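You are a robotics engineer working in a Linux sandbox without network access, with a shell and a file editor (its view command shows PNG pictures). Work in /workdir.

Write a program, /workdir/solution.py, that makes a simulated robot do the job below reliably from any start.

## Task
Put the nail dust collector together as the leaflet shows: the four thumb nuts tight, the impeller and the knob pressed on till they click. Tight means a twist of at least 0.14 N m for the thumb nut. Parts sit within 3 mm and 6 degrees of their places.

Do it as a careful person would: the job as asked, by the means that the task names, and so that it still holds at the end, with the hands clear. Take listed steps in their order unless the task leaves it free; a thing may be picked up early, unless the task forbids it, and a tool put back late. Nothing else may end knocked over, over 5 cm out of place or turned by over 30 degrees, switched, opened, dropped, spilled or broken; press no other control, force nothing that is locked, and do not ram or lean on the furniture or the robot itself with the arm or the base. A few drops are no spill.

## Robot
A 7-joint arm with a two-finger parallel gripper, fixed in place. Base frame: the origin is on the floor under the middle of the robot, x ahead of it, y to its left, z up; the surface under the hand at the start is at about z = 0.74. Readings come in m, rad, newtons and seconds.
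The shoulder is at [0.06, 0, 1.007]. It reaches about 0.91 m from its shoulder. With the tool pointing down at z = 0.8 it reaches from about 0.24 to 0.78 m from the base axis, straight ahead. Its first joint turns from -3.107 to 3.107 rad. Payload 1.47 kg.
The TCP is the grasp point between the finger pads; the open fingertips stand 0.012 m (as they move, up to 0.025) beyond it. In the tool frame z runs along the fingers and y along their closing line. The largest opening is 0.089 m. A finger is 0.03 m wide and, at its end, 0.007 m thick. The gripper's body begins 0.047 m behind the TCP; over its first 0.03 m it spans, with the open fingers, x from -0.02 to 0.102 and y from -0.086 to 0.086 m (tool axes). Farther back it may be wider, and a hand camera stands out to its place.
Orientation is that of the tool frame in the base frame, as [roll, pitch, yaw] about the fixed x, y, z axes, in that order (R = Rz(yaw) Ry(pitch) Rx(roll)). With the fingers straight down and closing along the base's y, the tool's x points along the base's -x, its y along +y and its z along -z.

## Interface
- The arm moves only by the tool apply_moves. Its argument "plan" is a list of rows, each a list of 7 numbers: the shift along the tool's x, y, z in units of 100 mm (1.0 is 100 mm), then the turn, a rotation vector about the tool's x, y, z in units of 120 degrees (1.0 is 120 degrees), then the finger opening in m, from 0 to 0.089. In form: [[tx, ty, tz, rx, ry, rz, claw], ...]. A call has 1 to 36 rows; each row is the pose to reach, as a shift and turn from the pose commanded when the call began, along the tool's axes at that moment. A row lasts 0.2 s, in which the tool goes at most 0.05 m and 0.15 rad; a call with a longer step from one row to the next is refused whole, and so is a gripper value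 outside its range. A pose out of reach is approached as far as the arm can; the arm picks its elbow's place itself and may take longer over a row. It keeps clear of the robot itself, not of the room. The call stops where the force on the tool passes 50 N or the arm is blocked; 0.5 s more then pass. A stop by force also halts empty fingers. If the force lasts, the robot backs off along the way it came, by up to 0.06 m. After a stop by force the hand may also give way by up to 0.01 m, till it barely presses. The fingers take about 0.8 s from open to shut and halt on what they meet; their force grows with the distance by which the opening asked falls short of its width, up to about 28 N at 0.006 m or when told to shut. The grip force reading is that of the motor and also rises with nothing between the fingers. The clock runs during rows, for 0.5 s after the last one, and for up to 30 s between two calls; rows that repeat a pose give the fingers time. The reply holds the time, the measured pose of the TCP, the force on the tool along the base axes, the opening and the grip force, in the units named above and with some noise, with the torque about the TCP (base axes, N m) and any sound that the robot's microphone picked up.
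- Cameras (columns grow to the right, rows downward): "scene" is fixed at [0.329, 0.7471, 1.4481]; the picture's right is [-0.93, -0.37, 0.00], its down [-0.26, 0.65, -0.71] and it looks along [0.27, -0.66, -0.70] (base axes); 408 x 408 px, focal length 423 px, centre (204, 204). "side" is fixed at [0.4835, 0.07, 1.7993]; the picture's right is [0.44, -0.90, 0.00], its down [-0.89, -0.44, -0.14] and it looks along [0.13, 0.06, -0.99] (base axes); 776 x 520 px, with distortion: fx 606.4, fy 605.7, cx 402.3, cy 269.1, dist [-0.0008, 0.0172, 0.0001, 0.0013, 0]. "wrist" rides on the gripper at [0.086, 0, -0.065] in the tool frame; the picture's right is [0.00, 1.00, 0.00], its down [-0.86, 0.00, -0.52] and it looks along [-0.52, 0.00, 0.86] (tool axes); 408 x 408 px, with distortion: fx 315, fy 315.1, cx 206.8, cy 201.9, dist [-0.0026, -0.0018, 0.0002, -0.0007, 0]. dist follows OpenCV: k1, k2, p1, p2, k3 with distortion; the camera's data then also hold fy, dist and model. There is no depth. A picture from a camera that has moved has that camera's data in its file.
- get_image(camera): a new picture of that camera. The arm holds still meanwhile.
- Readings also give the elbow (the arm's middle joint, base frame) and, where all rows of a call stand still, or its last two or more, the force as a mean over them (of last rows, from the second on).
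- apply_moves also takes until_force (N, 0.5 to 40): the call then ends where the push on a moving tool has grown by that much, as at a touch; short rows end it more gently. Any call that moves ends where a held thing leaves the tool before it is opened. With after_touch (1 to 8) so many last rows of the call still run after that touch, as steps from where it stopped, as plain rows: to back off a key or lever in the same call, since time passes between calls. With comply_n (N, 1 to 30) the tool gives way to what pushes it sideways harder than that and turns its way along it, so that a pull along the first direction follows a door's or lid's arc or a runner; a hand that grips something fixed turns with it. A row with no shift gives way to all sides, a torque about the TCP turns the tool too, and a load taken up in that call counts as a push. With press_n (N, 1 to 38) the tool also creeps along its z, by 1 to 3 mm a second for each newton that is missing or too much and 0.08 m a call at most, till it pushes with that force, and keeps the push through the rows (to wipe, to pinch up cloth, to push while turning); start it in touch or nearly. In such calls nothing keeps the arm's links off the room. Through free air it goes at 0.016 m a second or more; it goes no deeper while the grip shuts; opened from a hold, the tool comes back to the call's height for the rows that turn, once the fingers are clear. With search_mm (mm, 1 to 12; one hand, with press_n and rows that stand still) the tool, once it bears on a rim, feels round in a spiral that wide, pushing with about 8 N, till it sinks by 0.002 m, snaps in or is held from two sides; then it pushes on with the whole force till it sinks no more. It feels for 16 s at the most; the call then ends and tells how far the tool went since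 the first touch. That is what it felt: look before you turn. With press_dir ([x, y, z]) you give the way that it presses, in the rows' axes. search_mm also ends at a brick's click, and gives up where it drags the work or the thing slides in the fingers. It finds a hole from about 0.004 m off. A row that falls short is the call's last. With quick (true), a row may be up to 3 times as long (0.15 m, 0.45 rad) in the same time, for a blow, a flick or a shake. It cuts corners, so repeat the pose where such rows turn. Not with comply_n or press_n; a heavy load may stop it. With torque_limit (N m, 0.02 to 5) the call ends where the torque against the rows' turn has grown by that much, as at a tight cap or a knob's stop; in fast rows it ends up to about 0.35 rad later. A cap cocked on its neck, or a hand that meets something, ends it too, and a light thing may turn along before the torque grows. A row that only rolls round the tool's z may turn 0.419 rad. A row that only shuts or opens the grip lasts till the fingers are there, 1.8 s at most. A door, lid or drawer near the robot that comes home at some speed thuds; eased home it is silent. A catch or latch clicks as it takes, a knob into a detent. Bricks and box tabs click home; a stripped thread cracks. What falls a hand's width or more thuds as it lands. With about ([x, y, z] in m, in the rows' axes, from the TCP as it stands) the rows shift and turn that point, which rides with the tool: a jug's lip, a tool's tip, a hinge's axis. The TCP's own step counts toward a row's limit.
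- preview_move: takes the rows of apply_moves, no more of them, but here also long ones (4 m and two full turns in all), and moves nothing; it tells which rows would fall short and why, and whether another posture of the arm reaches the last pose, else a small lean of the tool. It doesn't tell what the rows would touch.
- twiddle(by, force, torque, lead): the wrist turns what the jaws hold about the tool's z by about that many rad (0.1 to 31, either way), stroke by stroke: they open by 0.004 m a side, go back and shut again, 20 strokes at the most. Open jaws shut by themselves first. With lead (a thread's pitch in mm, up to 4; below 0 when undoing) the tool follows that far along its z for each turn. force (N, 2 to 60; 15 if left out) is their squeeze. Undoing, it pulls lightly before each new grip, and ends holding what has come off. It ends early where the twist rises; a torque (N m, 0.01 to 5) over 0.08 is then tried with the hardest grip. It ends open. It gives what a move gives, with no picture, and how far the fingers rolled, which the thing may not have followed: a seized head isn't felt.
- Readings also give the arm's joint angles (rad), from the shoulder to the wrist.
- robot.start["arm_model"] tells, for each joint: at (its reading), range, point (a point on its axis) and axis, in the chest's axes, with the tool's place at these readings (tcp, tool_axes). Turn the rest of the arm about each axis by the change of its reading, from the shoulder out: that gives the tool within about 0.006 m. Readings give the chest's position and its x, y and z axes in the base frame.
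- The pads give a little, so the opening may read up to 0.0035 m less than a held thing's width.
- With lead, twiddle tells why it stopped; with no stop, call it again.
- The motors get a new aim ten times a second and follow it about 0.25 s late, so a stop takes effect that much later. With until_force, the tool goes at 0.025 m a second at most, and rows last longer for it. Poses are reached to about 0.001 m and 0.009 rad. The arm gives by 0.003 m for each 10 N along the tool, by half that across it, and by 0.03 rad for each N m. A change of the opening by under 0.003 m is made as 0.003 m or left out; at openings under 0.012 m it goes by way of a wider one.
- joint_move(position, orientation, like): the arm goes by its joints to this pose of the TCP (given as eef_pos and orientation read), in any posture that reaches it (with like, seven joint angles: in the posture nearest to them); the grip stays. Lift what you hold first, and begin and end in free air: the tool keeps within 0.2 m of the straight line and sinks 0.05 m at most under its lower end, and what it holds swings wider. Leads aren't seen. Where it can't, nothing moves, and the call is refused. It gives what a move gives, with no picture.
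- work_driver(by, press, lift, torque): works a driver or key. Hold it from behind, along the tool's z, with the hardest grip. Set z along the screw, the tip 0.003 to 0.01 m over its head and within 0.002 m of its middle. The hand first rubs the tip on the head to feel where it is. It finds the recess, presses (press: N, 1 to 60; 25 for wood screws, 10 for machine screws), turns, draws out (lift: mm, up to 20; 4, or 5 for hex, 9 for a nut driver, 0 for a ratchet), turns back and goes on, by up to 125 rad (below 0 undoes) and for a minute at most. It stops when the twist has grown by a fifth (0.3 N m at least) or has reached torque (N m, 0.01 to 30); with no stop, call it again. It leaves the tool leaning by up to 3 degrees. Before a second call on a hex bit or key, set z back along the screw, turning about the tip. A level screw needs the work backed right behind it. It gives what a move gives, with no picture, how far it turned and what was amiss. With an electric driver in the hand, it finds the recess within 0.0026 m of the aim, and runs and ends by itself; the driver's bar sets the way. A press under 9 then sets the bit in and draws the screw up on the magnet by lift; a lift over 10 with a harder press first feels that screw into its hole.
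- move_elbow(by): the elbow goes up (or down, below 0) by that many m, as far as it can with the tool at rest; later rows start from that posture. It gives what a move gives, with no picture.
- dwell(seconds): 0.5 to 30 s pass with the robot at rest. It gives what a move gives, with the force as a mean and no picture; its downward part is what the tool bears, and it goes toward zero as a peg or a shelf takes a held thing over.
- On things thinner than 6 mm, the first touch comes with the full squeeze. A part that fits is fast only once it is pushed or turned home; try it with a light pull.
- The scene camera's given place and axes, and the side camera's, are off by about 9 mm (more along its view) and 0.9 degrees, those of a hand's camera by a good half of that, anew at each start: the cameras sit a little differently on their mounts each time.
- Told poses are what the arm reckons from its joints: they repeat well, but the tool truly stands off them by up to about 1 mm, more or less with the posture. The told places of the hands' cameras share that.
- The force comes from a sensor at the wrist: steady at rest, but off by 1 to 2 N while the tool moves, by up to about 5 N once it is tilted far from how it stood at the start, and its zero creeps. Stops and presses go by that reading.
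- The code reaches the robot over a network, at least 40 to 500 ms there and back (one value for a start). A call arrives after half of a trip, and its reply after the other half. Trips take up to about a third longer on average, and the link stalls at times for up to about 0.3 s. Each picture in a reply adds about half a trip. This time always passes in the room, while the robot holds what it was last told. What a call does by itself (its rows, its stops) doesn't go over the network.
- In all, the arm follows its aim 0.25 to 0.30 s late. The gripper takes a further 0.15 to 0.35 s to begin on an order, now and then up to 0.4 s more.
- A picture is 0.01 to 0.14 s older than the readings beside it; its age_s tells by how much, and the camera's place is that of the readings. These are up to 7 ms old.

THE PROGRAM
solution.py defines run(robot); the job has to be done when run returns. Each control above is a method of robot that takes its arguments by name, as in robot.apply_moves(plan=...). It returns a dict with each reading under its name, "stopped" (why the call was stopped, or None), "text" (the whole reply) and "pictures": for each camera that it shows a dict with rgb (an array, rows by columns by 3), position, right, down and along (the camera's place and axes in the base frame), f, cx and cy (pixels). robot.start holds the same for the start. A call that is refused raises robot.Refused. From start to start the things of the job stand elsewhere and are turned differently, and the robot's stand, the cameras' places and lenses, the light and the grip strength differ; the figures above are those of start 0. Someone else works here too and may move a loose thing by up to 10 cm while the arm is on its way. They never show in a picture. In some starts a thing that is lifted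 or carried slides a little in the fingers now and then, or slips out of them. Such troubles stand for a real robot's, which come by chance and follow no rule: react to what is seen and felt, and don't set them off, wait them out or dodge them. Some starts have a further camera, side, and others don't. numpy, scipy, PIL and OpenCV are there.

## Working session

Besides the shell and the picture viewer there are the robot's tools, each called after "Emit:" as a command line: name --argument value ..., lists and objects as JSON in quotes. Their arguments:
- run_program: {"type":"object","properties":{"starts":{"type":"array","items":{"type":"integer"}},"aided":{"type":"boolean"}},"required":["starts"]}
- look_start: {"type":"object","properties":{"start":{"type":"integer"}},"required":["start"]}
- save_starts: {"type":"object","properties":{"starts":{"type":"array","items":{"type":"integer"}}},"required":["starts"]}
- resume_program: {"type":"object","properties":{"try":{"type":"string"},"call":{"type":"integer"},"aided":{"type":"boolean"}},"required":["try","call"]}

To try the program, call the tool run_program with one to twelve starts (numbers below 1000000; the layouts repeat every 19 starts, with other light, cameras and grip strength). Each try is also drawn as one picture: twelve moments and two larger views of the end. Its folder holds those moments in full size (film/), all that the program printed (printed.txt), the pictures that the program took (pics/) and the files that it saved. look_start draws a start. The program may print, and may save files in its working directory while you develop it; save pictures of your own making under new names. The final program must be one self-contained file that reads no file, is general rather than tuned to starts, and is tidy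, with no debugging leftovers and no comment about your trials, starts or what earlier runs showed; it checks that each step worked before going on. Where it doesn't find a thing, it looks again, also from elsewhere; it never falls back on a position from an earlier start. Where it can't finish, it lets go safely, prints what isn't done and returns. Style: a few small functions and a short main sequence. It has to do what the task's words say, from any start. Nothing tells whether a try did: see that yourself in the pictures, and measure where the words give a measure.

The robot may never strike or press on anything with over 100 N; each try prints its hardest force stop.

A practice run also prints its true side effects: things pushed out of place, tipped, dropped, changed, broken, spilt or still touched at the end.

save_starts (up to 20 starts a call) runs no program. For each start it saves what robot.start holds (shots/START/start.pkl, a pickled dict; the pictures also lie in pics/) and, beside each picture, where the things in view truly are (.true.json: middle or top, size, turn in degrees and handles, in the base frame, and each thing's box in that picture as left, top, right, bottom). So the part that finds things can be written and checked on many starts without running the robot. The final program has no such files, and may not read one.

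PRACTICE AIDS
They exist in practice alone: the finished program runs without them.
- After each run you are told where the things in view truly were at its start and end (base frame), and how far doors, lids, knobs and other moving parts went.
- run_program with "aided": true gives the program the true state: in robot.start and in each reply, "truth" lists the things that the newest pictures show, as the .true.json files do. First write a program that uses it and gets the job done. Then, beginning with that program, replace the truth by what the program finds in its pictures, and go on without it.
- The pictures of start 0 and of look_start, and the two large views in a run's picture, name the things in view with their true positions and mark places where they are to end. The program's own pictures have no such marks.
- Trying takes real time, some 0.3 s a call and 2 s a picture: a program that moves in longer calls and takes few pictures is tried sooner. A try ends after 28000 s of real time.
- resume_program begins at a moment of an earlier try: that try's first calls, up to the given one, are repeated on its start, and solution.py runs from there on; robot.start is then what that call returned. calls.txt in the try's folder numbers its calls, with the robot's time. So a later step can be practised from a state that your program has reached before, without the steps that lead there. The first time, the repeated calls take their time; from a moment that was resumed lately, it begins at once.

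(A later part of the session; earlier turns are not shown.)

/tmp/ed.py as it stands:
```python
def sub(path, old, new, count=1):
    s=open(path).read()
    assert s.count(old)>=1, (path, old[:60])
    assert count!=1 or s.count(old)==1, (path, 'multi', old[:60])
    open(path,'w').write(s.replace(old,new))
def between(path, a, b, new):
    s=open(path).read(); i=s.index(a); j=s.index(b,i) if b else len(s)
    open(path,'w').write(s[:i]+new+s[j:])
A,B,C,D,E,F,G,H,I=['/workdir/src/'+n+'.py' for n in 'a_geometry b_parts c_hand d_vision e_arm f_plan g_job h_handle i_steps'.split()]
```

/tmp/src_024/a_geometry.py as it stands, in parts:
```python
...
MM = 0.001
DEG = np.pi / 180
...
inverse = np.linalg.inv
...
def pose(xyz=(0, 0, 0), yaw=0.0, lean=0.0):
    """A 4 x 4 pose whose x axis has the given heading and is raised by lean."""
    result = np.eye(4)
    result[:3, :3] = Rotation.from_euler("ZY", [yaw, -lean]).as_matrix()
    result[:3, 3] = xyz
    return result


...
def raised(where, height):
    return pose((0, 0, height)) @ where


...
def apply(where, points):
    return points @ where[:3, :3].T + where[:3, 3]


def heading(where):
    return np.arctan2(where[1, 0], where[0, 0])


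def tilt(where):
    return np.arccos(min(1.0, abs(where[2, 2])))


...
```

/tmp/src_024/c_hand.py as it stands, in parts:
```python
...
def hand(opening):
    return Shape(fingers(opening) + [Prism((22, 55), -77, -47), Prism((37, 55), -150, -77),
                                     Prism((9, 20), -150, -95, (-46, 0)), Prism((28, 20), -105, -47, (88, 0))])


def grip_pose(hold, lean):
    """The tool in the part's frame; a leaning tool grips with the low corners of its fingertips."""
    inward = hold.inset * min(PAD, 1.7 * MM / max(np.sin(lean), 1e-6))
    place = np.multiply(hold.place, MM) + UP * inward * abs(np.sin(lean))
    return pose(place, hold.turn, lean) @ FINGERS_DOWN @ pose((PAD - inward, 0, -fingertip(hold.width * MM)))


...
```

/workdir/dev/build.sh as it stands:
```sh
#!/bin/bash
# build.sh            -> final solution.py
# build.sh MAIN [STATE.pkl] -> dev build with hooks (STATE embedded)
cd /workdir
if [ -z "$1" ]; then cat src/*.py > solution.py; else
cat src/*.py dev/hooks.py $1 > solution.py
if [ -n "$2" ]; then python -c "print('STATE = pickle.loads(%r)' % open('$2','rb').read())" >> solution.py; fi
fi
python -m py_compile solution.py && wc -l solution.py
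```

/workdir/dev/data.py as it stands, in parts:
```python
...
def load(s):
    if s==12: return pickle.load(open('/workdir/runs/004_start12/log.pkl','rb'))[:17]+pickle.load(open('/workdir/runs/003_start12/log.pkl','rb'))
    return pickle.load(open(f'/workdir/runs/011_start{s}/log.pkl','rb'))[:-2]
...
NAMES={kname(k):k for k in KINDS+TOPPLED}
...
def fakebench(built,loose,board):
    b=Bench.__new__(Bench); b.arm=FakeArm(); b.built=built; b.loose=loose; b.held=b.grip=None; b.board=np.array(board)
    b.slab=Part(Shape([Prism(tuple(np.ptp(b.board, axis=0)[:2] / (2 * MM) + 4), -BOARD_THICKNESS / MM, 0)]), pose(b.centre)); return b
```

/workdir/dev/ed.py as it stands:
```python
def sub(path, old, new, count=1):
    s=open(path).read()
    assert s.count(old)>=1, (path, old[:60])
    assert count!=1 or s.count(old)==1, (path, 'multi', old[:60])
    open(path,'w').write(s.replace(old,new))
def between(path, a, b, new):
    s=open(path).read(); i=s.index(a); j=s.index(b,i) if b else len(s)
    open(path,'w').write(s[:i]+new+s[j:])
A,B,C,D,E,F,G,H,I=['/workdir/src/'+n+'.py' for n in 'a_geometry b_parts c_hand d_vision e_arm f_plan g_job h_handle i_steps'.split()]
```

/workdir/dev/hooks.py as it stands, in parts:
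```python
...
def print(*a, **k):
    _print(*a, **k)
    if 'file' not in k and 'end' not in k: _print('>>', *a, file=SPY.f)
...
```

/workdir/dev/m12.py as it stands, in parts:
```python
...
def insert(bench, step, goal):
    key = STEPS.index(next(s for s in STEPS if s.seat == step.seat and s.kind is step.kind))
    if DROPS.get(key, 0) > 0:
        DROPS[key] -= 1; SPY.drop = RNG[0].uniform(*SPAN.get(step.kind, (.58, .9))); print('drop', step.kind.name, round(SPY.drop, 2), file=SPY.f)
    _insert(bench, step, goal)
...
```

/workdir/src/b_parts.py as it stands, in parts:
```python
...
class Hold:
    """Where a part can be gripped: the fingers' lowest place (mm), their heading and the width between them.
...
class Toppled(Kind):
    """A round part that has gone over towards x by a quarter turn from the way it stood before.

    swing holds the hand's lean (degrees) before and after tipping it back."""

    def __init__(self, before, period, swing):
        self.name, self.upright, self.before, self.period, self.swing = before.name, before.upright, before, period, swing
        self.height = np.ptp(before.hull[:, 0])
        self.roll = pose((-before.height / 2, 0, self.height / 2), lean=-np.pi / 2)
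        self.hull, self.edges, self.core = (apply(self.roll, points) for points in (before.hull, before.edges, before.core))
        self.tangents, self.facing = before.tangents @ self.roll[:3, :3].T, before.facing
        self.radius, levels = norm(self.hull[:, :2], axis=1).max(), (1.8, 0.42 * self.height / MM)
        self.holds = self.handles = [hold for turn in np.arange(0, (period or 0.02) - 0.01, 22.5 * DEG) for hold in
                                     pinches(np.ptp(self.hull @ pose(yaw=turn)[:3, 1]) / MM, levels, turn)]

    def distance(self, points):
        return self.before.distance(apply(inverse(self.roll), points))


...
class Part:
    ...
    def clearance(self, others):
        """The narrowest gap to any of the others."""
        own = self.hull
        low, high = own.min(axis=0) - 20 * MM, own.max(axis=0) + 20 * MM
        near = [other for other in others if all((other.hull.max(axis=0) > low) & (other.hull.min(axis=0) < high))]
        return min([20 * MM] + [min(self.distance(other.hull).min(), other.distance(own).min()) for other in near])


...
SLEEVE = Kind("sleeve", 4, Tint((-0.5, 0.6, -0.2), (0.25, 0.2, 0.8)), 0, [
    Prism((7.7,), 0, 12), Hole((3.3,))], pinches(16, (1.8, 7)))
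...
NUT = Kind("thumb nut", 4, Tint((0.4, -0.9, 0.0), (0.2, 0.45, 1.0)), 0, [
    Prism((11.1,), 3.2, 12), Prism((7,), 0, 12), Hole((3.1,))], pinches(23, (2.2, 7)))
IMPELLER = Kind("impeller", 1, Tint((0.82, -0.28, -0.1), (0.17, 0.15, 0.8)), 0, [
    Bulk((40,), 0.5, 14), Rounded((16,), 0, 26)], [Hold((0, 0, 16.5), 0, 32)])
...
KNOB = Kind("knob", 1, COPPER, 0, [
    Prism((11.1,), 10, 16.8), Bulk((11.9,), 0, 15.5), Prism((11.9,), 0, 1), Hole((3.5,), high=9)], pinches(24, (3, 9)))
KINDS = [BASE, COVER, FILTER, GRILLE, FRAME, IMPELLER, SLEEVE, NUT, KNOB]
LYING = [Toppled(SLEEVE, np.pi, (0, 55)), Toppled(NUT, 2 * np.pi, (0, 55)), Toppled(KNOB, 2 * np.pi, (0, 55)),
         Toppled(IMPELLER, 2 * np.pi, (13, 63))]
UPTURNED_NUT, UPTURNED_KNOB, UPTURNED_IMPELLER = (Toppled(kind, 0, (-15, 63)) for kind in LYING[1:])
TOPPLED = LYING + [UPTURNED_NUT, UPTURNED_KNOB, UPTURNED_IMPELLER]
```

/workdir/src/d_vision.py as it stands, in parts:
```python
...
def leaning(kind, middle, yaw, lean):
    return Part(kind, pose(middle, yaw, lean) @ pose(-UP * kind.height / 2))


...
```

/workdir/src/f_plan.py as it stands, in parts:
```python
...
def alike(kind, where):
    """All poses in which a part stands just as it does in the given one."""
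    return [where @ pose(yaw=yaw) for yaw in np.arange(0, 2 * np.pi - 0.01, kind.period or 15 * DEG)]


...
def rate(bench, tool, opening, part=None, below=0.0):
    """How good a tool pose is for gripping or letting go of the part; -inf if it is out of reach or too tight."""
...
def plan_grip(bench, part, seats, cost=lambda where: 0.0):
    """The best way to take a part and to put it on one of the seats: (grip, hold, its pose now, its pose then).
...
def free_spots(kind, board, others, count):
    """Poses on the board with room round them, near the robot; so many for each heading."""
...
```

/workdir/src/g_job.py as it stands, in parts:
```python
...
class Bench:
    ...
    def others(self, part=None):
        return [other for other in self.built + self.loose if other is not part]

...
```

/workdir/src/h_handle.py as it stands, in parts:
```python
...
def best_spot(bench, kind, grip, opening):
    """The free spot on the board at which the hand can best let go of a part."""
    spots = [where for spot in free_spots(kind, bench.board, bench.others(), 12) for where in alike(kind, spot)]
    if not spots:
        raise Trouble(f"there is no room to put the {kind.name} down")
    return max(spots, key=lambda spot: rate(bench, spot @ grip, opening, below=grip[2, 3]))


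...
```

```bash
cd /workdir && cat > /tmp/t10.py <<'EOF'
import sys; sys.path.insert(0,'/workdir/dev')
from data import *
run='024_start8'; L=pickle.load(open(f'/workdir/runs/{run}/log.pkl','rb')); d=pickle.load(open(f'/workdir/runs/{run}/state_r.pkl','rb'))
q=L[50]['inspect']; P=[Part(NAMES[n],T) for n,T in q['others']]
b=fakebench(P[:6],P[6:],d['board'])
part=leaning(UPTURNED_IMPELLER,(.5134,.2438,.7643),0,7*DEG)
for stage in range(2):
    first, last = part.kind.swing
    level, inset = max(1.5, part.kind.height / (2 * MM) - 10.5), 1.0 if first else 0.4
    hold = Hold((0, 0, level), 0, part.kind.holds[0].width, inset=inset)
    grip, opening = grip_pose(hold, first * DEG), hold.opening
    part.pose = max(alike(part.kind, part.pose), key=lambda where: rate(b, where @ grip, opening, part))
    print(hold, rate(b, part.pose @ grip, opening, part), (part.pose@grip)[:3,3], tilt(part.pose@grip)/DEG, heading(part.pose@grip)/DEG,'self',Part(hand(opening),part.pose@grip).clearance([part]))
    print('rearr', (pl:=plan_grip(b,part,free_spots(part.kind,b.board,b.others(part),3))) and (pl[1],tilt(pl[0])/DEG))
    tipped = pose(lean=(last - first - 90) * DEG) @ inverse(part.kind.roll)
    tipped = raised(tipped, max(8 * MM, -apply(tipped, part.kind.hull)[:, 2].min()))
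    spot=best_spot(b, part.kind.before, tipped @ grip, opening); t=spot@tipped@grip
    print('spot',spot[:3,3],heading(spot)/DEG,rate(b,t,opening),t[:3,3],tilt(t)/DEG)
    part=leaning(LYING[3],spot[:3,3]+(0,0,.034)+spot[:3,0]*.018,heading(spot),-28*DEG)
EOF
python /tmp/t10.py
```

```text
Hold(place=(0, 0, np.float64(2.5000000000000036)), turn=0, width=np.float64(80.0), cost=0.0, inset=1.0, play=9.0) -inf [0.51634683 0.2438     0.77296089] 8.000000000000071 0.0 self 0.004499999999999993
rearr (Hold(place=(0, 0, 1.8), turn=np.float64(0.0), width=np.float64(80.0), cost=np.float64(8.4), inset=1.85, play=4.5), np.float64(0.0))
spot [ 0.63       -0.125       0.74951508] 89.99999999999999 10.902650951136176 [ 0.63       -0.12391317  0.80224698] 62.999999999999986
Hold(place=(0, 0, np.float64(29.5)), turn=0, width=np.float64(80.0), cost=0.0, inset=1.0, play=9.0) 11.291079078014178 [ 0.63       -0.09996179  0.78867373] 15.000000000000018 89.99999999999999 self 0.004499999999999965
rearr (Hold(place=(0, 0, 1.8), turn=np.float64(3.141592653589793), width=np.float64(80.0), cost=np.float64(9.797174393178826e-16), inset=1.0, play=9.0), np.float64(9.999999999999975))
spot [0.43       0.475      0.74951508] -44.999999999999986 10.913877202421972 [0.43337548 0.47162452 0.79275909] 62.999999999999986
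```

```bash
cd /workdir && cat > /tmp/e1.py <<'EOF'
exec(open('/workdir/dev/ed.py').read())
between(B,'LYING = [','TOPPLED = ','''LYING = [Toppled(SLEEVE, np.pi, (0, 55, 0.4)), Toppled(NUT, 2 * np.pi, (0, 55, 0.4)),
         Toppled(KNOB, 2 * np.pi, (0, 55, 0.4)), Toppled(IMPELLER, 2 * np.pi, (13, 63, 2.0))]
UPTURNED_NUT, UPTURNED_KNOB, UPTURNED_IMPELLER = (Toppled(kind, 0, (-15, 63, 1.0)) for kind in LYING[1:])
''')
sub(B,'''before and after tipping it back."""''','''before and after tipping it back, and the inset of that hold."""''')
between(H,'''    first, last = part.kind.swing''','''    grip, opening = grip_pose''','''    first, last, inset = part.kind.swing
    hold = Hold((0, 0, max(1.5, part.kind.height / (2 * MM) - 10.5)), 0, part.kind.holds[0].width, inset=inset)
''')
EOF
python /tmp/e1.py; dev/build.sh dev/m12.py; python -c "
import sys; sys.path.insert(0,'dev')
from data import *; print(len(TOPPLED))"
```

```text
1561 solution.py
7
```

Emit:
run_program --starts '[1,3,4,5,6,7,8,10,12,13,15,18]' --aided true

```text
start 1: the program ran to its end; ended at 1256 s after 391 calls; force stops 0; side effects: none; picture: runs/025_start1/film.png
truly, at the start (base frame, m): damper sleeve middle [0.45, 0.386, 0.754], turned 121.0 degrees; damper sleeve middle [0.488, 0.342, 0.754], turned -90.0 degrees; damper sleeve middle [0.488, 0.297, 0.754], turned -90.0 degrees; damper sleeve middle [0.488, 0.252, 0.754], turned -90.0 degrees; fan frame middle [0.435, 0.6, 0.76], turned -95.0 degrees; collector cover middle [0.626, 0.62, 0.799], turned -7.0 degrees; pleated filter middle [0.681, 0.069, 0.758], turned 109.0 degrees; intake grille middle [0.472, 0.055, 0.758], turned -111.0 degrees; thumb nut middle [0.542, 0.461, 0.754], turned 160.0 degrees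; thumb nut middle [0.551, 0.163, 0.754], turned 156.0 degrees; thumb nut middle [0.446, 0.343, 0.754], turned -154.0 degrees; thumb nut middle [0.591, 0.46, 0.754], turned 67.0 degrees; impeller middle [0.443, 0.457, 0.761], turned -90.0 degrees; speed knob middle [0.458, 0.187, 0.756], turned -90.0 degrees; collector work board middle [0.553, 0.302, 0.744], turned -90.0 degrees; collector base middle [0.618, 0.302, 0.782], turned -90.0 degrees
truly, at the end (base frame, m): damper sleeve middle [0.576, 0.361, 0.774], turned 75.0 degrees; damper sleeve middle [0.659, 0.362, 0.774], turned -74.0 degrees; damper sleeve middle [0.576, 0.279, 0.774], turned -45.0 degrees; damper sleeve middle [0.659, 0.279, 0.774], turned -75.0 degrees; fan frame middle [0.617, 0.321, 0.792], turned -90.0 degrees; collector cover middle [0.626, 0.62, 0.799], turned -7.0 degrees; pleated filter middle [0.681, 0.069, 0.758], turned 109.0 degrees; intake grille middle [0.472, 0.055, 0.758], turned -111.0 degrees; thumb nut middle [0.542, 0.461, 0.754], turned 160.0 degrees; thumb nut middle [0.551, 0.163, 0.754], turned 156.0 degrees; thumb nut middle [0.446, 0.343, 0.754], turned -154.0 degrees; thumb nut middle [0.591, 0.46, 0.754], turned 67.0 degrees; impeller middle [0.617, 0.321, 0.802], turned -109.0 degrees; speed knob middle [0.458, 0.187, 0.756], turned -90.0 degrees; collector work board middle [0.553, 0.302, 0.744], turned -90.0 degrees; collector base middle [0.618, 0.302, 0.782], turned -90.0 degrees
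r@15 0@34 1@48 2@62 3@78 4@92 Setback: the arm was stopped: DEV DROP.
Setback: the arm was stopped: DEV DROP.
Setback: the arm was stopped: DEV DROP.
Setback: the arm was stopped: DEV DROP.
Setback: the arm was stopped: DEV DROP.
Setback: the arm was stopped: DEV DROP.
Setback: the arm was stopped: DEV DROP.
Setback: the arm was stopped: stopped in row 7: the held thing left the tool; the commanded pose is now the measured one.
9@389 end call 391 real 2687

start 3: the program ran to its end; ended at 1239 s after 368 calls; force stops 0; side effects: none; picture: runs/025_start3/film.png
truly, at the start (base frame, m): damper sleeve middle [0.588, 0.287, 0.754], turned -90.0 degrees; damper sleeve middle [0.588, 0.242, 0.754], turned -90.0 degrees; damper sleeve middle [0.588, 0.186, 0.754], turned -134.0 degrees; damper sleeve middle [0.574, 0.143, 0.754], turned -155.0 degrees; fan frame middle [0.54, 0.551, 0.76], turned 94.0 degrees; collector cover middle [0.743, 0.523, 0.798], turned 180.0 degrees; pleated filter middle [0.759, -0.059, 0.758], turned -176.0 degrees; intake grille middle [0.561, -0.06, 0.758], turned 78.0 degrees; thumb nut middle [0.533, 0.287, 0.754], turned -90.0 degrees; thumb nut middle [0.533, 0.242, 0.754], turned -90.0 degrees; thumb nut middle [0.554, 0.053, 0.754], turned -67.0 degrees; thumb nut middle [0.611, 0.067, 0.754], turned -4.0 degrees; impeller middle [0.71, 0.367, 0.761], turned -140.0 degrees; speed knob middle [0.751, 0.066, 0.756], turned -144.0 degrees; collector work board middle [0.653, 0.202, 0.744], turned -90.0 degrees
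truly, at the end (base frame, m): damper sleeve middle [0.676, 0.261, 0.774], turned -90.0 degrees; damper sleeve middle [0.759, 0.261, 0.774], turned -30.0 degrees; damper sleeve middle [0.676, 0.18, 0.774], turned 150.0 degrees; damper sleeve middle [0.759, 0.179, 0.774], turned 129.0 degrees; fan frame middle [0.719, 0.22, 0.792], turned 90.0 degrees; collector cover middle [0.743, 0.523, 0.798], turned 180.0 degrees; pleated filter middle [0.759, -0.059, 0.758], turned -176.0 degrees; intake grille middle [0.561, -0.06, 0.758], turned 78.0 degrees; thumb nut middle [0.533, 0.287, 0.754], turned -90.0 degrees; thumb nut middle [0.533, 0.242, 0.754], turned -90.0 degrees; thumb nut middle [0.554, 0.053, 0.754], turned -67.0 degrees; thumb nut middle [0.611, 0.067, 0.754], turned -4.0 degrees; impeller middle [0.719, 0.22, 0.802], turned -152.0 degrees; speed knob middle [0.751, 0.066, 0.756], turned -144.0 degrees; collector work board middle [0.653, 0.202, 0.744], turned -90.0 degrees; collector base middle [0.718, 0.202, 0.782], turned -90.0 degrees
r@15 0@39 1@53 2@69 3@83 4@97 Setback: the arm was stopped: DEV DROP.
Setback: the arm was stopped: DEV DROP.
Setback: the arm was stopped: DEV DROP.
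Setback: the arm was stopped: DEV DROP.
Setback: the arm was stopped: DEV DROP.
Setback: the arm was stopped: DEV DROP.
Setback: the arm was stopped: DEV DROP.
Setback: the arm was stopped: DEV DROP.
9@366 end call 368 real 2454

start 4: the program ran to its end; ended at 1780 s after 483 calls; force stops 0; side effects: none; picture: runs/025_start4/film.png
truly, at the start (base frame, m): damper sleeve middle [0.538, 0.237, 0.754], turned -90.0 degrees; damper sleeve middle [0.538, 0.192, 0.754], turned -90.0 degrees; damper sleeve middle [0.549, 0.063, 0.754], turned -134.0 degrees; damper sleeve middle [0.538, 0.102, 0.754], turned -90.0 degrees; fan frame middle [0.48, 0.475, 0.76], turned 73.0 degrees; collector cover middle [0.678, 0.387, 0.799], turned -90.0 degrees; pleated filter middle [0.688, -0.083, 0.758], turned -90.0 degrees; intake grille middle [0.518, -0.068, 0.758], turned 6.0 degrees; thumb nut middle [0.561, 0.317, 0.754], turned -35.0 degrees; thumb nut middle [0.483, 0.192, 0.754], turned -90.0 degrees; thumb nut middle [0.483, 0.147, 0.754], turned -90.0 degrees; thumb nut middle [0.483, 0.102, 0.754], turned -90.0 degrees; impeller middle [0.493, 0.307, 0.761], turned -90.0 degrees; speed knob middle [0.508, 0.037, 0.756], turned -90.0 degrees; collector work board middle [0.603, 0.152, 0.744], turned -90.0 degrees; collector base middle [0.668, 0.152, 0.782], turned -90.0 degrees
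truly, at the end (base frame, m): damper sleeve middle [0.627, 0.211, 0.774], turned -75.0 degrees; damper sleeve middle [0.71, 0.211, 0.774], turned -90.0 degrees; damper sleeve middle [0.709, 0.128, 0.774], turned -90.0 degrees; damper sleeve middle [0.627, 0.128, 0.774], turned -149.0 degrees; fan frame middle [0.668, 0.17, 0.792], turned 0.0 degrees; collector cover middle [0.678, 0.385, 0.799], turned -90.0 degrees; pleated filter middle [0.688, -0.083, 0.758], turned -90.0 degrees; intake grille middle [0.518, -0.068, 0.758], turned 6.0 degrees; thumb nut middle [0.561, 0.317, 0.754], turned -35.0 degrees; thumb nut middle [0.483, 0.192, 0.754], turned -90.0 degrees; thumb nut middle [0.483, 0.147, 0.754], turned -90.0 degrees; thumb nut middle [0.483, 0.102, 0.754], turned -90.0 degrees; impeller middle [0.62, 0.257, 0.8], turned -169.0 degrees; speed knob middle [0.508, 0.037, 0.756], turned -90.0 degrees; collector base middle [0.668, 0.152, 0.782], turned -90.0 degrees; collector work board middle [0.603, 0.152, 0.744], turned -90.0 degrees
r@15 0@29 1@43 2@64 3@78 4@92 Setback: the arm was stopped: DEV DROP.
Setback: the arm was stopped: DEV DROP.
Setback: the impeller is not where it was.
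Setback: something is in the hand's way.
Setback: the impeller is not where it was.
Setback: something is in the hand's way.
Setback: something is in the hand's way.
Setback: something is in the hand's way.
Setback: the impeller is not where it was.
Setback: no impeller was found.
Setback: the impeller is not where it was.
Traceback (most recent call last):
  File "solution.py", line 826, in look
    reply = self.robot.get_image(camera="wrist")
  File "solution.py", line 1461, in call
    if time.time() - T0 > CAP[0]: raise RuntimeError('time cap')
                                  ^^^^^^^^^^^^^^^^^^^^^^^^^^^^^^
RuntimeError: time cap

end call 483 real 3415

start 5: the program ran to its end; ended at 1729 s after 514 calls; force stops 0; side effects: none; picture: runs/025_start5/film.png
truly, at the start (base frame, m): damper sleeve middle [0.588, 0.287, 0.754], turned -90.0 degrees; damper sleeve middle [0.588, 0.242, 0.754], turned -90.0 degrees; damper sleeve middle [0.588, 0.197, 0.754], turned -90.0 degrees; damper sleeve middle [0.588, 0.152, 0.754], turned -90.0 degrees; fan frame middle [0.549, 0.546, 0.76], turned 89.0 degrees; collector cover middle [0.72, 0.42, 0.799], turned 79.0 degrees; pleated filter middle [0.76, -0.045, 0.758], turned -42.0 degrees; intake grille middle [0.577, -0.058, 0.758], turned -14.0 degrees; thumb nut middle [0.533, 0.287, 0.754], turned -90.0 degrees; thumb nut middle [0.533, 0.242, 0.754], turned -90.0 degrees; thumb nut middle [0.606, 0.07, 0.754], turned 141.0 degrees; thumb nut middle [0.531, 0.176, 0.754], turned -90.0 degrees; impeller middle [0.543, 0.357, 0.761], turned -90.0 degrees; speed knob middle [0.558, 0.087, 0.756], turned -90.0 degrees
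truly, at the end (base frame, m): damper sleeve middle [0.599, 0.199, 0.754], turned 15.0 degrees; damper sleeve middle [0.76, 0.264, 0.774], turned -121.0 degrees; damper sleeve middle [0.678, 0.181, 0.774], turned -30.0 degrees; damper sleeve middle [0.76, 0.182, 0.774], turned -75.0 degrees; fan frame middle [0.549, 0.546, 0.76], turned 89.0 degrees; collector cover middle [0.72, 0.42, 0.799], turned 79.0 degrees; pleated filter middle [0.76, -0.045, 0.758], turned -42.0 degrees; intake grille middle [0.577, -0.058, 0.758], turned -14.0 degrees; thumb nut middle [0.533, 0.287, 0.754], turned -90.0 degrees; thumb nut middle [0.533, 0.242, 0.754], turned -90.0 degrees; thumb nut middle [0.606, 0.07, 0.754], turned 141.0 degrees; thumb nut middle [0.531, 0.176, 0.754], turned -90.0 degrees; impeller middle [0.571, 0.41, 0.761], turned -90.0 degrees; speed knob middle [0.558, 0.087, 0.756], turned -90.0 degrees; collector work board middle [0.653, 0.202, 0.744], turned -90.0 degrees; collector base middle [0.719, 0.204, 0.782], turned -90.0 degrees
r@15 Setback: the arm was stopped: DEV DROP.
Setback: the arm was stopped: DEV DROP.
Setback: the arm was stopped: DEV DROP.
0@98 Setback: the arm was stopped: DEV DROP.
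Setback: the arm was stopped: DEV DROP.
Setback: the arm was stopped: DEV DROP.
1@212 Setback: the arm was stopped: DEV DROP.
Setback: the arm was stopped: DEV DROP.
Setback: the arm was stopped: DEV DROP.
Setback: the arm was stopped: DEV DROP.
2@405 Setback: the arm was stopped: DEV DROP.
Setback: the arm was stopped: DEV DROP.
Setback: the arm was stopped: DEV DROP.
Traceback (most recent call last):
  File "solution.py", line 826, in look
    reply = self.robot.get_image(camera="wrist")
  File "solution.py", line 1461, in call
    if time.time() - T0 > CAP[0]: raise RuntimeError('time cap')
                                  ^^^^^^^^^^^^^^^^^^^^^^^^^^^^^^
RuntimeError: time cap

end call 514 real 3403

start 6: the program ran to its end; ended at 1662 s after 435 calls; force stops 0; side effects: none; picture: runs/025_start6/film.png
truly, at the start (base frame, m): damper sleeve middle [0.566, 0.243, 0.754], turned 24.0 degrees; damper sleeve middle [0.588, 0.192, 0.754], turned -90.0 degrees; damper sleeve middle [0.588, 0.147, 0.754], turned -90.0 degrees; damper sleeve middle [0.588, 0.102, 0.754], turned -90.0 degrees; fan frame middle [0.557, 0.498, 0.76], turned -8.0 degrees; collector cover middle [0.709, 0.424, 0.799], turned 92.0 degrees; pleated filter middle [0.76, -0.125, 0.758], turned 89.0 degrees; intake grille middle [0.547, -0.096, 0.758], turned 9.0 degrees; thumb nut middle [0.528, 0.198, 0.754], turned -94.0 degrees; thumb nut middle [0.735, 0.011, 0.754], turned -120.0 degrees; thumb nut middle [0.71, 0.282, 0.754], turned 114.0 degrees; thumb nut middle [0.645, 0.003, 0.754], turned 86.0 degrees; impeller middle [0.556, 0.319, 0.761], turned 17.0 degrees; speed knob middle [0.545, 0.099, 0.756], turned 72.0 degrees
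truly, at the end (base frame, m): damper sleeve middle [0.676, 0.212, 0.774], turned 11.0 degrees; damper sleeve middle [0.759, 0.211, 0.774], turned -15.0 degrees; damper sleeve middle [0.677, 0.129, 0.774], turned -151.0 degrees; damper sleeve middle [0.76, 0.129, 0.774], turned -75.0 degrees; fan frame middle [0.719, 0.17, 0.792], turned 0.0 degrees; collector cover middle [0.709, 0.424, 0.799], turned 92.0 degrees; pleated filter middle [0.76, -0.125, 0.758], turned 89.0 degrees; intake grille middle [0.547, -0.096, 0.758], turned 9.0 degrees; thumb nut middle [0.528, 0.198, 0.754], turned -94.0 degrees; thumb nut middle [0.735, 0.011, 0.754], turned -120.0 degrees; thumb nut middle [0.742, 0.32, 0.759], turned -19.0 degrees; thumb nut middle [0.645, 0.003, 0.754], turned 86.0 degrees; impeller middle [0.556, 0.319, 0.761], turned 17.0 degrees; speed knob middle [0.545, 0.099, 0.756], turned 72.0 degrees; collector base middle [0.718, 0.152, 0.782], turned -90.0 degrees; collector work board middle [0.653, 0.152, 0.744], turned -90.0 degrees
r@15 0@29 1@43 2@62 3@76 Setback: the arm was stopped: DEV DROP.
Setback: the arm was stopped: DEV DROP.
4@229 Setback: the arm was stopped: DEV DROP.
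Setback: the arm was stopped: DEV DROP.
Setback: the arm was stopped: DEV DROP.
Setback: the thumb nut is out of reach.
Setback: the thumb nut is out of reach.
Setback: the thumb nut is out of reach.
Setback: the thumb nut is out of reach.
Setback: the thumb nut is out of reach.
Traceback (most recent call last):
  File "solution.py", line 826, in look
    reply = self.robot.get_image(camera="wrist")
  File "solution.py", line 1461, in call
    if time.time() - T0 > CAP[0]: raise RuntimeError('time cap')
                                  ^^^^^^^^^^^^^^^^^^^^^^^^^^^^^^
RuntimeError: time cap

end call 435 real 3401

start 7: the program ran to its end; ended at 1626 s after 446 calls; force stops 0; side effects: dc wheel is still touched; picture: runs/025_start7/film.png
truly, at the start (base frame, m): damper sleeve middle [0.562, 0.227, 0.754], turned -89.0 degrees; damper sleeve middle [0.504, 0.17, 0.754], turned 52.0 degrees; damper sleeve middle [0.544, 0.161, 0.754], turned 46.0 degrees; damper sleeve middle [0.506, 0.227, 0.754], turned -29.0 degrees; fan frame middle [0.48, 0.422, 0.76], turned 172.0 degrees; collector cover middle [0.678, 0.387, 0.799], turned -90.0 degrees; pleated filter middle [0.688, -0.083, 0.758], turned -90.0 degrees; intake grille middle [0.487, -0.108, 0.758], turned 126.0 degrees; thumb nut middle [0.566, 0.321, 0.754], turned 153.0 degrees; thumb nut middle [0.624, 0.021, 0.754], turned -16.0 degrees; thumb nut middle [0.491, 0.07, 0.754], turned -16.0 degrees; thumb nut middle [0.562, 0.016, 0.754], turned -143.0 degrees; impeller middle [0.493, 0.307, 0.761], turned -90.0 degrees; speed knob middle [0.513, 0.012, 0.756], turned -69.0 degrees
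truly, at the end (base frame, m): damper sleeve middle [0.71, 0.211, 0.774], turned -74.0 degrees; damper sleeve middle [0.708, 0.129, 0.774], turned 12.0 degrees; damper sleeve middle [0.627, 0.129, 0.774], turned -14.0 degrees; damper sleeve middle [0.626, 0.211, 0.774], turned -29.0 degrees; fan frame middle [0.669, 0.17, 0.792], turned 180.0 degrees; collector cover middle [0.678, 0.388, 0.799], turned -90.0 degrees; pleated filter middle [0.688, -0.083, 0.758], turned -90.0 degrees; intake grille middle [0.487, -0.108, 0.758], turned 126.0 degrees; thumb nut middle [0.574, 0.314, 0.754], turned 148.0 degrees; thumb nut middle [0.624, 0.021, 0.754], turned -16.0 degrees; thumb nut middle [0.491, 0.07, 0.754], turned -16.0 degrees; thumb nut middle [0.562, 0.016, 0.754], turned -143.0 degrees; impeller middle [0.503, 0.381, 0.818], turned -145.0 degrees; speed knob middle [0.513, 0.012, 0.756], turned -69.0 degrees; collector work board middle [0.603, 0.152, 0.744], turned -90.0 degrees; collector base middle [0.668, 0.152, 0.782], turned -90.0 degrees
r@15 0@29 1@43 Setback: the sleeve was not gripped.
2@84 3@98 4@112 Setback: the arm was stopped: DEV DROP.
Setback: the impeller could not be taken in a fitting grip.
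Setback: the impeller could not be taken in a fitting grip.
Traceback (most recent call last):
  File "solution.py", line 771, in follow
    self.note(self.robot.apply_moves(plan=[[*map(float, step), self.opening] for step in steps], **options))
              ~~~~~~~~~~~~~~~~~~~~~~^^^^^^^^^^^^^^^^^^^^^^^^^^^^^^^^^^^^^^^^^^^^^^^^^^^^^^^^^^^^^^^^^^^^^^^
  File "solution.py", line 1461, in call
    if time.time() - T0 > CAP[0]: raise RuntimeError('time cap')
                                  ^^^^^^^^^^^^^^^^^^^^^^^^^^^^^^
RuntimeError: time cap

end call 446 real 3407

start 8: the program ran to its end; ended at 1679 s after 469 calls; force stops 0; side effects: dc wheel is still touched; picture: runs/025_start8/film.png
truly, at the start (base frame, m): damper sleeve middle [0.488, 0.287, 0.754], turned -90.0 degrees; damper sleeve middle [0.496, 0.121, 0.754], turned 104.0 degrees; damper sleeve middle [0.463, 0.177, 0.754], turned -123.0 degrees; damper sleeve middle [0.45, 0.14, 0.754], turned -122.0 degrees; fan frame middle [0.442, 0.547, 0.76], turned 163.0 degrees; collector cover middle [0.628, 0.437, 0.799], turned -90.0 degrees; pleated filter middle [0.681, -0.035, 0.758], turned 83.0 degrees; intake grille middle [0.427, -0.04, 0.758], turned 71.0 degrees; thumb nut middle [0.433, 0.287, 0.754], turned -90.0 degrees; thumb nut middle [0.453, 0.081, 0.754], turned -170.0 degrees; thumb nut middle [0.496, 0.077, 0.754], turned 106.0 degrees; thumb nut middle [0.435, 0.221, 0.754], turned -136.0 degrees; impeller middle [0.443, 0.357, 0.761], turned -90.0 degrees; speed knob middle [0.612, 0.074, 0.756], turned -4.0 degrees; collector work board middle [0.553, 0.202, 0.744], turned -90.0 degrees; collector base middle [0.618, 0.202, 0.782], turned -90.0 degrees
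truly, at the end (base frame, m): damper sleeve middle [0.659, 0.261, 0.774], turned -60.0 degrees; damper sleeve middle [0.576, 0.18, 0.774], turned 58.0 degrees; damper sleeve middle [0.659, 0.179, 0.774], turned -91.0 degrees; damper sleeve middle [0.576, 0.261, 0.774], turned -104.0 degrees; fan frame middle [0.618, 0.221, 0.792], turned 90.0 degrees; collector cover middle [0.63, 0.443, 0.799], turned -92.0 degrees; pleated filter middle [0.681, -0.035, 0.758], turned 83.0 degrees; intake grille middle [0.427, -0.04, 0.758], turned 71.0 degrees; thumb nut middle [0.433, 0.287, 0.754], turned -90.0 degrees; thumb nut middle [0.453, 0.081, 0.754], turned -170.0 degrees; thumb nut middle [0.496, 0.077, 0.754], turned 106.0 degrees; thumb nut middle [0.435, 0.221, 0.754], turned -136.0 degrees; impeller middle [0.499, 0.375, 0.762], turned 59.0 degrees; speed knob middle [0.612, 0.074, 0.756], turned -4.0 degrees; collector work board middle [0.553, 0.202, 0.744], turned -90.0 degrees; collector base middle [0.618, 0.202, 0.782], turned -90.0 degrees
r@15 0@29 1@43 Setback: the arm was stopped: stopped in row 11: the held thing left the tool; the commanded pose is now the measured one.
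2@88 3@103 4@117 Setback: the arm was stopped: DEV DROP.
Setback: the arm was stopped: DEV DROP.
Setback: the arm was stopped: DEV DROP.
Setback: something is in the hand's way.
Setback: the arm was stopped: stopped in row 24: the held thing left the tool; the commanded pose is now the measured one.
Setback: the arm was stopped: stopped in row 8: the held thing left the tool; the commanded pose is now the measured one.
Traceback (most recent call last):
  File "solution.py", line 771, in follow
    self.note(self.robot.apply_moves(plan=[[*map(float, step), self.opening] for step in steps], **options))
              ~~~~~~~~~~~~~~~~~~~~~~^^^^^^^^^^^^^^^^^^^^^^^^^^^^^^^^^^^^^^^^^^^^^^^^^^^^^^^^^^^^^^^^^^^^^^^
  File "solution.py", line 1461, in call
    if time.time() - T0 > CAP[0]: raise RuntimeError('time cap')
                                  ^^^^^^^^^^^^^^^^^^^^^^^^^^^^^^
RuntimeError: time cap

end call 469 real 3402

start 10: the program ran to its end; ended at 375 s after 132 calls; force stops 0; side effects: none; picture: runs/025_start10/film.png
truly, at the start (base frame, m): damper sleeve middle [0.527, 0.168, 0.754], turned 174.0 degrees; damper sleeve middle [0.525, 0.05, 0.754], turned 10.0 degrees; damper sleeve middle [0.538, 0.097, 0.754], turned -90.0 degrees; damper sleeve middle [0.561, 0.008, 0.754], turned 141.0 degrees; fan frame middle [0.485, 0.458, 0.76], turned 96.0 degrees; collector cover middle [0.658, 0.426, 0.799], turned -171.0 degrees; pleated filter middle [0.688, -0.133, 0.758], turned -90.0 degrees; intake grille middle [0.523, -0.133, 0.758], turned -90.0 degrees; thumb nut middle [0.483, 0.187, 0.754], turned -90.0 degrees; thumb nut middle [0.492, 0.102, 0.754], turned 96.0 degrees; thumb nut middle [0.489, -0.003, 0.754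], turned 109.0 degrees; thumb nut middle [0.609, 0.235, 0.754], turned -16.0 degrees; impeller middle [0.493, 0.257, 0.761], turned -90.0 degrees; speed knob middle [0.532, -0.033, 0.756], turned 79.0 degrees
truly, at the end (base frame, m): damper sleeve middle [0.527, 0.168, 0.754], turned 174.0 degrees; damper sleeve middle [0.525, 0.05, 0.754], turned 10.0 degrees; damper sleeve middle [0.538, 0.097, 0.754], turned -90.0 degrees; damper sleeve middle [0.561, 0.008, 0.754], turned 141.0 degrees; fan frame middle [0.485, 0.458, 0.76], turned 96.0 degrees; collector cover middle [0.667, 0.102, 0.811], turned -90.0 degrees; pleated filter middle [0.668, 0.119, 0.834], turned -90.0 degrees; intake grille middle [0.668, 0.12, 0.854], turned -90.0 degrees; thumb nut middle [0.483, 0.187, 0.754], turned -90.0 degrees; thumb nut middle [0.492, 0.102, 0.754], turned 96.0 degrees; thumb nut middle [0.489, -0.003, 0.754], turned 109.0 degrees; thumb nut middle [0.609, 0.235, 0.754], turned -16.0 degrees; impeller middle [0.493, 0.257, 0.761], turned -90.0 degrees; speed knob middle [0.637, 0.032, 0.862], turned 70.0 degrees; collector work board middle [0.603, 0.102, 0.744], turned -90.0 degrees; collector base middle [0.668, 0.102, 0.782], turned -90.0 degrees
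r@15 10@29 11@43 12@57 Setback: the arm was stopped: DEV DROP.
Setback: the arm was stopped: stopped in row 8: the held thing left the tool; the commanded pose is now the measured one.
13@130 end call 132 real 736

start 12: the program ran to its end; ended at 1655 s after 388 calls; force stops 0; side effects: none; picture: runs/025_start12/film.png
truly, at the start (base frame, m): damper sleeve middle [0.496, 0.097, 0.754], turned 144.0 degrees; damper sleeve middle [0.517, 0.188, 0.754], turned -1.0 degrees; damper sleeve middle [0.481, 0.136, 0.754], turned -91.0 degrees; damper sleeve middle [0.488, 0.052, 0.754], turned -90.0 degrees; fan frame middle [0.458, 0.377, 0.76], turned -90.0 degrees; collector cover middle [0.649, 0.348, 0.799], turned -94.0 degrees; pleated filter middle [0.638, -0.133, 0.758], turned -90.0 degrees; intake grille middle [0.478, -0.153, 0.758], turned -97.0 degrees; thumb nut middle [0.433, 0.187, 0.754], turned -90.0 degrees; thumb nut middle [0.433, 0.142, 0.754], turned -90.0 degrees; thumb nut middle [0.528, -0.048, 0.754], turned -40.0 degrees; thumb nut middle [0.445, 0.045, 0.754], turned 174.0 degrees; impeller middle [0.443, 0.257, 0.761], turned -90.0 degrees; speed knob middle [0.581, -0.028, 0.756], turned -20.0 degrees; collector work board middle [0.553, 0.102, 0.744], turned -90.0 degrees; collector base middle [0.618, 0.102, 0.782], turned -90.0 degrees
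truly, at the end (base frame, m): damper sleeve middle [0.576, 0.08, 0.774], turned 86.0 degrees; damper sleeve middle [0.659, 0.161, 0.774], turned 15.0 degrees; damper sleeve middle [0.576, 0.161, 0.774], turned -90.0 degrees; damper sleeve middle [0.659, 0.079, 0.774], turned -45.0 degrees; fan frame middle [0.617, 0.12, 0.792], turned -90.0 degrees; collector cover middle [0.618, 0.103, 0.811], turned -90.0 degrees; pleated filter middle [0.618, 0.121, 0.834], turned -90.0 degrees; intake grille middle [0.578, -0.022, 0.809], turned -100.0 degrees; thumb nut middle [0.433, 0.187, 0.754], turned -90.0 degrees; thumb nut middle [0.433, 0.142, 0.754], turned -90.0 degrees; thumb nut middle [0.528, -0.049, 0.754], turned -55.0 degrees; thumb nut middle [0.445, 0.045, 0.754], turned 174.0 degrees; impeller middle [0.617, 0.12, 0.802], turned -105.0 degrees; speed knob middle [0.579, -0.013, 0.756], turned -36.0 degrees; collector leaflet middle [0.861, 0.011, 0.873], turned -86.0 degrees; collector base middle [0.618, 0.102, 0.782], turned -90.0 degrees
r@15 0@29 1@43 2@57 3@71 4@85 9@107 Setback: the arm was stopped: DEV DROP.
Setback: the arm was stopped: DEV DROP.
10@172 Setback: the arm was stopped: DEV DROP.
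11@216 Setback: the arm was stopped: DEV DROP.
Setback: no grille was found.
Traceback (most recent call last):
  File "solution.py", line 771, in follow
    self.note(self.robot.apply_moves(plan=[[*map(float, step), self.opening] for step in steps], **options))
              ~~~~~~~~~~~~~~~~~~~~~~^^^^^^^^^^^^^^^^^^^^^^^^^^^^^^^^^^^^^^^^^^^^^^^^^^^^^^^^^^^^^^^^^^^^^^^
  File "solution.py", line 1461, in call
    if time.time() - T0 > CAP[0]: raise RuntimeError('time cap')
                                  ^^^^^^^^^^^^^^^^^^^^^^^^^^^^^^
RuntimeError: time cap

end call 388 real 3401

start 13: the program ran to its end; ended at 1417 s after 410 calls; force stops 0; side effects: none; picture: runs/025_start13/film.png
truly, at the start (base frame, m): damper sleeve middle [0.581, 0.113, 0.754], turned -94.0 degrees; damper sleeve middle [0.588, 0.192, 0.754], turned -90.0 degrees; damper sleeve middle [0.553, 0.199, 0.754], turned 162.0 degrees; damper sleeve middle [0.596, 0.078, 0.754], turned -141.0 degrees; fan frame middle [0.568, 0.435, 0.76], turned 116.0 degrees; collector cover middle [0.728, 0.387, 0.799], turned -90.0 degrees; pleated filter middle [0.738, -0.083, 0.758], turned -90.0 degrees; intake grille middle [0.573, -0.109, 0.758], turned -22.0 degrees; thumb nut middle [0.533, 0.237, 0.754], turned -90.0 degrees; thumb nut middle [0.628, 0.019, 0.754], turned 48.0 degrees; thumb nut middle [0.682, 0.031, 0.754], turned 83.0 degrees; thumb nut middle [0.539, 0.12, 0.754], turned -10.0 degrees; impeller middle [0.543, 0.307, 0.761], turned -90.0 degrees; speed knob middle [0.532, 0.012, 0.756], turned -34.0 degrees; collector work board middle [0.653, 0.152, 0.744], turned -90.0 degrees
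truly, at the end (base frame, m): damper sleeve middle [0.759, 0.128, 0.774], turned -79.0 degrees; damper sleeve middle [0.759, 0.211, 0.774], turned -30.0 degrees; damper sleeve middle [0.677, 0.211, 0.774], turned 149.0 degrees; damper sleeve middle [0.678, 0.129, 0.774], turned -156.0 degrees; fan frame middle [0.718, 0.17, 0.792], turned 90.0 degrees; collector cover middle [0.629, 0.387, 0.799], turned -90.0 degrees; pleated filter middle [0.738, -0.083, 0.758], turned -90.0 degrees; intake grille middle [0.573, -0.109, 0.758], turned -22.0 degrees; thumb nut middle [0.533, 0.237, 0.754], turned -90.0 degrees; thumb nut middle [0.628, 0.019, 0.754], turned 48.0 degrees; thumb nut middle [0.682, 0.031, 0.754], turned 83.0 degrees; thumb nut middle [0.539, 0.12, 0.754], turned -10.0 degrees; impeller middle [0.718, 0.17, 0.802], turned -120.0 degrees; speed knob middle [0.532, 0.012, 0.756], turned -34.0 degrees; collector work board middle [0.653, 0.152, 0.744], turned -90.0 degrees; collector base middle [0.718, 0.152, 0.782], turned -90.0 degrees
r@15 0@29 1@43 2@57 3@71 4@85 9@106 Setback: the arm was stopped: DEV DROP.
Setback: the arm was stopped: DEV DROP.
Setback: the base is not where it was.
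Setback: the arm was stopped: DEV DROP.
Setback: the arm was stopped: DEV DROP.
Setback: something is in the hand's way.
Setback: something is in the hand's way.
Setback: something is in the hand's way.
Setback: something is in the hand's way.
Setback: something is in the hand's way.
Setback: something is in the hand's way.
Setback: something is in the hand's way.
Setback: the base is not where it was.
Setback: something is in the hand's way.
Setback: the base is not where it was.
Setback: the base is not where it was.
FAILED 10
end call 410 real 3346

start 15: the program ran to its end; ended at 1681 s after 455 calls; force stops 0; side effects: none; picture: runs/025_start15/film.png
truly, at the start (base frame, m): damper sleeve middle [0.588, 0.237, 0.754], turned -90.0 degrees; damper sleeve middle [0.588, 0.192, 0.754], turned -90.0 degrees; damper sleeve middle [0.588, 0.147, 0.754], turned -90.0 degrees; damper sleeve middle [0.588, 0.102, 0.754], turned -90.0 degrees; fan frame middle [0.538, 0.488, 0.76], turned 135.0 degrees; collector cover middle [0.724, 0.426, 0.799], turned 3.0 degrees; pleated filter middle [0.73, -0.059, 0.758], turned -2.0 degrees; intake grille middle [0.547, -0.069, 0.758], turned 114.0 degrees; thumb nut middle [0.67, 0.286, 0.754], turned 144.0 degrees; thumb nut middle [0.612, 0.291, 0.754], turned -146.0 degrees; thumb nut middle [0.548, 0.196, 0.754], turned 18.0 degrees; thumb nut middle [0.533, 0.102, 0.754], turned -90.0 degrees; impeller middle [0.543, 0.307, 0.761], turned -90.0 degrees; speed knob middle [0.553, 0.056, 0.756], turned 92.0 degrees; collector work board middle [0.653, 0.152, 0.744], turned -90.0 degrees; collector base middle [0.718, 0.152, 0.782], turned -90.0 degrees
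truly, at the end (base frame, m): damper sleeve middle [0.676, 0.211, 0.774], turned -104.0 degrees; damper sleeve middle [0.759, 0.211, 0.774], turned -30.0 degrees; damper sleeve middle [0.676, 0.129, 0.774], turned -150.0 degrees; damper sleeve middle [0.758, 0.129, 0.774], turned 15.0 degrees; fan frame middle [0.718, 0.171, 0.792], turned 0.0 degrees; collector cover middle [0.724, 0.426, 0.799], turned 3.0 degrees; pleated filter middle [0.73, -0.059, 0.758], turned -2.0 degrees; intake grille middle [0.547, -0.069, 0.758], turned 114.0 degrees; thumb nut middle [0.677, 0.129, 0.817], turned 105.0 degrees; thumb nut middle [0.759, 0.211, 0.817], turned 139.0 degrees; thumb nut middle [0.736, 0.12, 0.779], turned 27.0 degrees; thumb nut middle [0.533, 0.102, 0.754], turned -90.0 degrees; impeller middle [0.543, 0.307, 0.761], turned -90.0 degrees; speed knob middle [0.553, 0.056, 0.756], turned 92.0 degrees; collector base middle [0.718, 0.152, 0.782], turned -90.0 degrees; collector work board middle [0.653, 0.152, 0.744], turned -90.0 degrees
r@15 0@29 1@43 2@57 3@71 Setback: the arm was stopped: DEV DROP.
Setback: the arm was stopped: DEV DROP.
4@146 Setback: the arm was stopped: DEV DROP.
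Setback: the arm was stopped: DEV DROP.
Setback: the arm was stopped: DEV DROP.
5@263 Setback: the arm was stopped: DEV DROP.
Setback: the arm was stopped: DEV DROP.
Setback: the arm was stopped: DEV DROP.
6@347 Setback: the arm was stopped: DEV DROP.
Setback: the arm was stopped: DEV DROP.
Setback: the thumb nut is out of reach.
Setback: the thumb nut is out of reach.
Setback: the thumb nut is out of reach.
Setback: the thumb nut is out of reach.
Setback: the thumb nut is out of reach.
Setback: the thumb nut is out of reach.
Traceback (most recent call last):
  File "solution.py", line 826, in look
    reply = self.robot.get_image(camera="wrist")
  File "solution.py", line 1461, in call
    if time.time() - T0 > CAP[0]: raise RuntimeError('time cap')
                                  ^^^^^^^^^^^^^^^^^^^^^^^^^^^^^^
RuntimeError: time cap

end call 455 real 3404

start 18: the program ran to its end; ended at 1651 s after 475 calls; force stops 0; side effects: none; picture: runs/025_start18/film.png
truly, at the start (base frame, m): damper sleeve middle [0.517, 0.388, 0.754], turned 93.0 degrees; damper sleeve middle [0.468, 0.367, 0.754], turned 20.0 degrees; damper sleeve middle [0.488, 0.297, 0.754], turned -90.0 degrees; damper sleeve middle [0.488, 0.252, 0.754], turned -90.0 degrees; fan frame middle [0.459, 0.649, 0.76], turned -75.0 degrees; collector cover middle [0.628, 0.537, 0.799], turned -90.0 degrees; pleated filter middle [0.638, 0.067, 0.758], turned -90.0 degrees; intake grille middle [0.473, 0.067, 0.758], turned -90.0 degrees; thumb nut middle [0.433, 0.387, 0.754], turned -90.0 degrees; thumb nut middle [0.433, 0.342, 0.754], turned -90.0 degrees; thumb nut middle [0.592, 0.172, 0.754], turned -168.0 degrees; thumb nut middle [0.441, 0.218, 0.754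], turned -149.0 degrees; impeller middle [0.443, 0.457, 0.761], turned -90.0 degrees; speed knob middle [0.493, 0.161, 0.756], turned 42.0 degrees
truly, at the end (base frame, m): damper sleeve middle [0.66, 0.362, 0.774], turned 23.0 degrees; damper sleeve middle [0.576, 0.361, 0.774], turned -159.0 degrees; damper sleeve middle [0.577, 0.279, 0.774], turned 58.0 degrees; damper sleeve middle [0.659, 0.279, 0.774], turned -163.0 degrees; fan frame middle [0.459, 0.649, 0.76], turned -75.0 degrees; collector cover middle [0.628, 0.537, 0.799], turned -90.0 degrees; pleated filter middle [0.638, 0.067, 0.758], turned -90.0 degrees; intake grille middle [0.473, 0.067, 0.758], turned -90.0 degrees; thumb nut middle [0.433, 0.387, 0.754], turned -90.0 degrees; thumb nut middle [0.433, 0.342, 0.754], turned -90.0 degrees; thumb nut middle [0.592, 0.172, 0.754], turned -168.0 degrees; thumb nut middle [0.441, 0.218, 0.754], turned -149.0 degrees; impeller middle [0.443, 0.457, 0.761], turned -90.0 degrees; speed knob middle [0.493, 0.161, 0.756], turned 42.0 degrees; collector work board middle [0.553, 0.302, 0.744], turned -90.0 degrees; collector base middle [0.618, 0.302, 0.782], turned -90.0 degrees
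r@15 Setback: the arm was stopped: DEV DROP.
Setback: the arm was stopped: DEV DROP.
Setback: the arm was stopped: DEV DROP.
0@101 Setback: the arm was stopped: DEV DROP.
Setback: the sleeve was not gripped.
Setback: the arm was stopped: DEV DROP.
1@168 Setback: the arm was stopped: DEV DROP.
Setback: the arm was stopped: DEV DROP.
Setback: the arm was stopped: DEV DROP.
Setback: the arm was stopped: DEV DROP.
2@356 Setback: the arm was stopped: DEV DROP.
Setback: the arm was stopped: DEV DROP.
Setback: the arm was stopped: DEV DROP.
Setback: the arm was stopped: DEV DROP.
3@473 end call 475 real 3047
```

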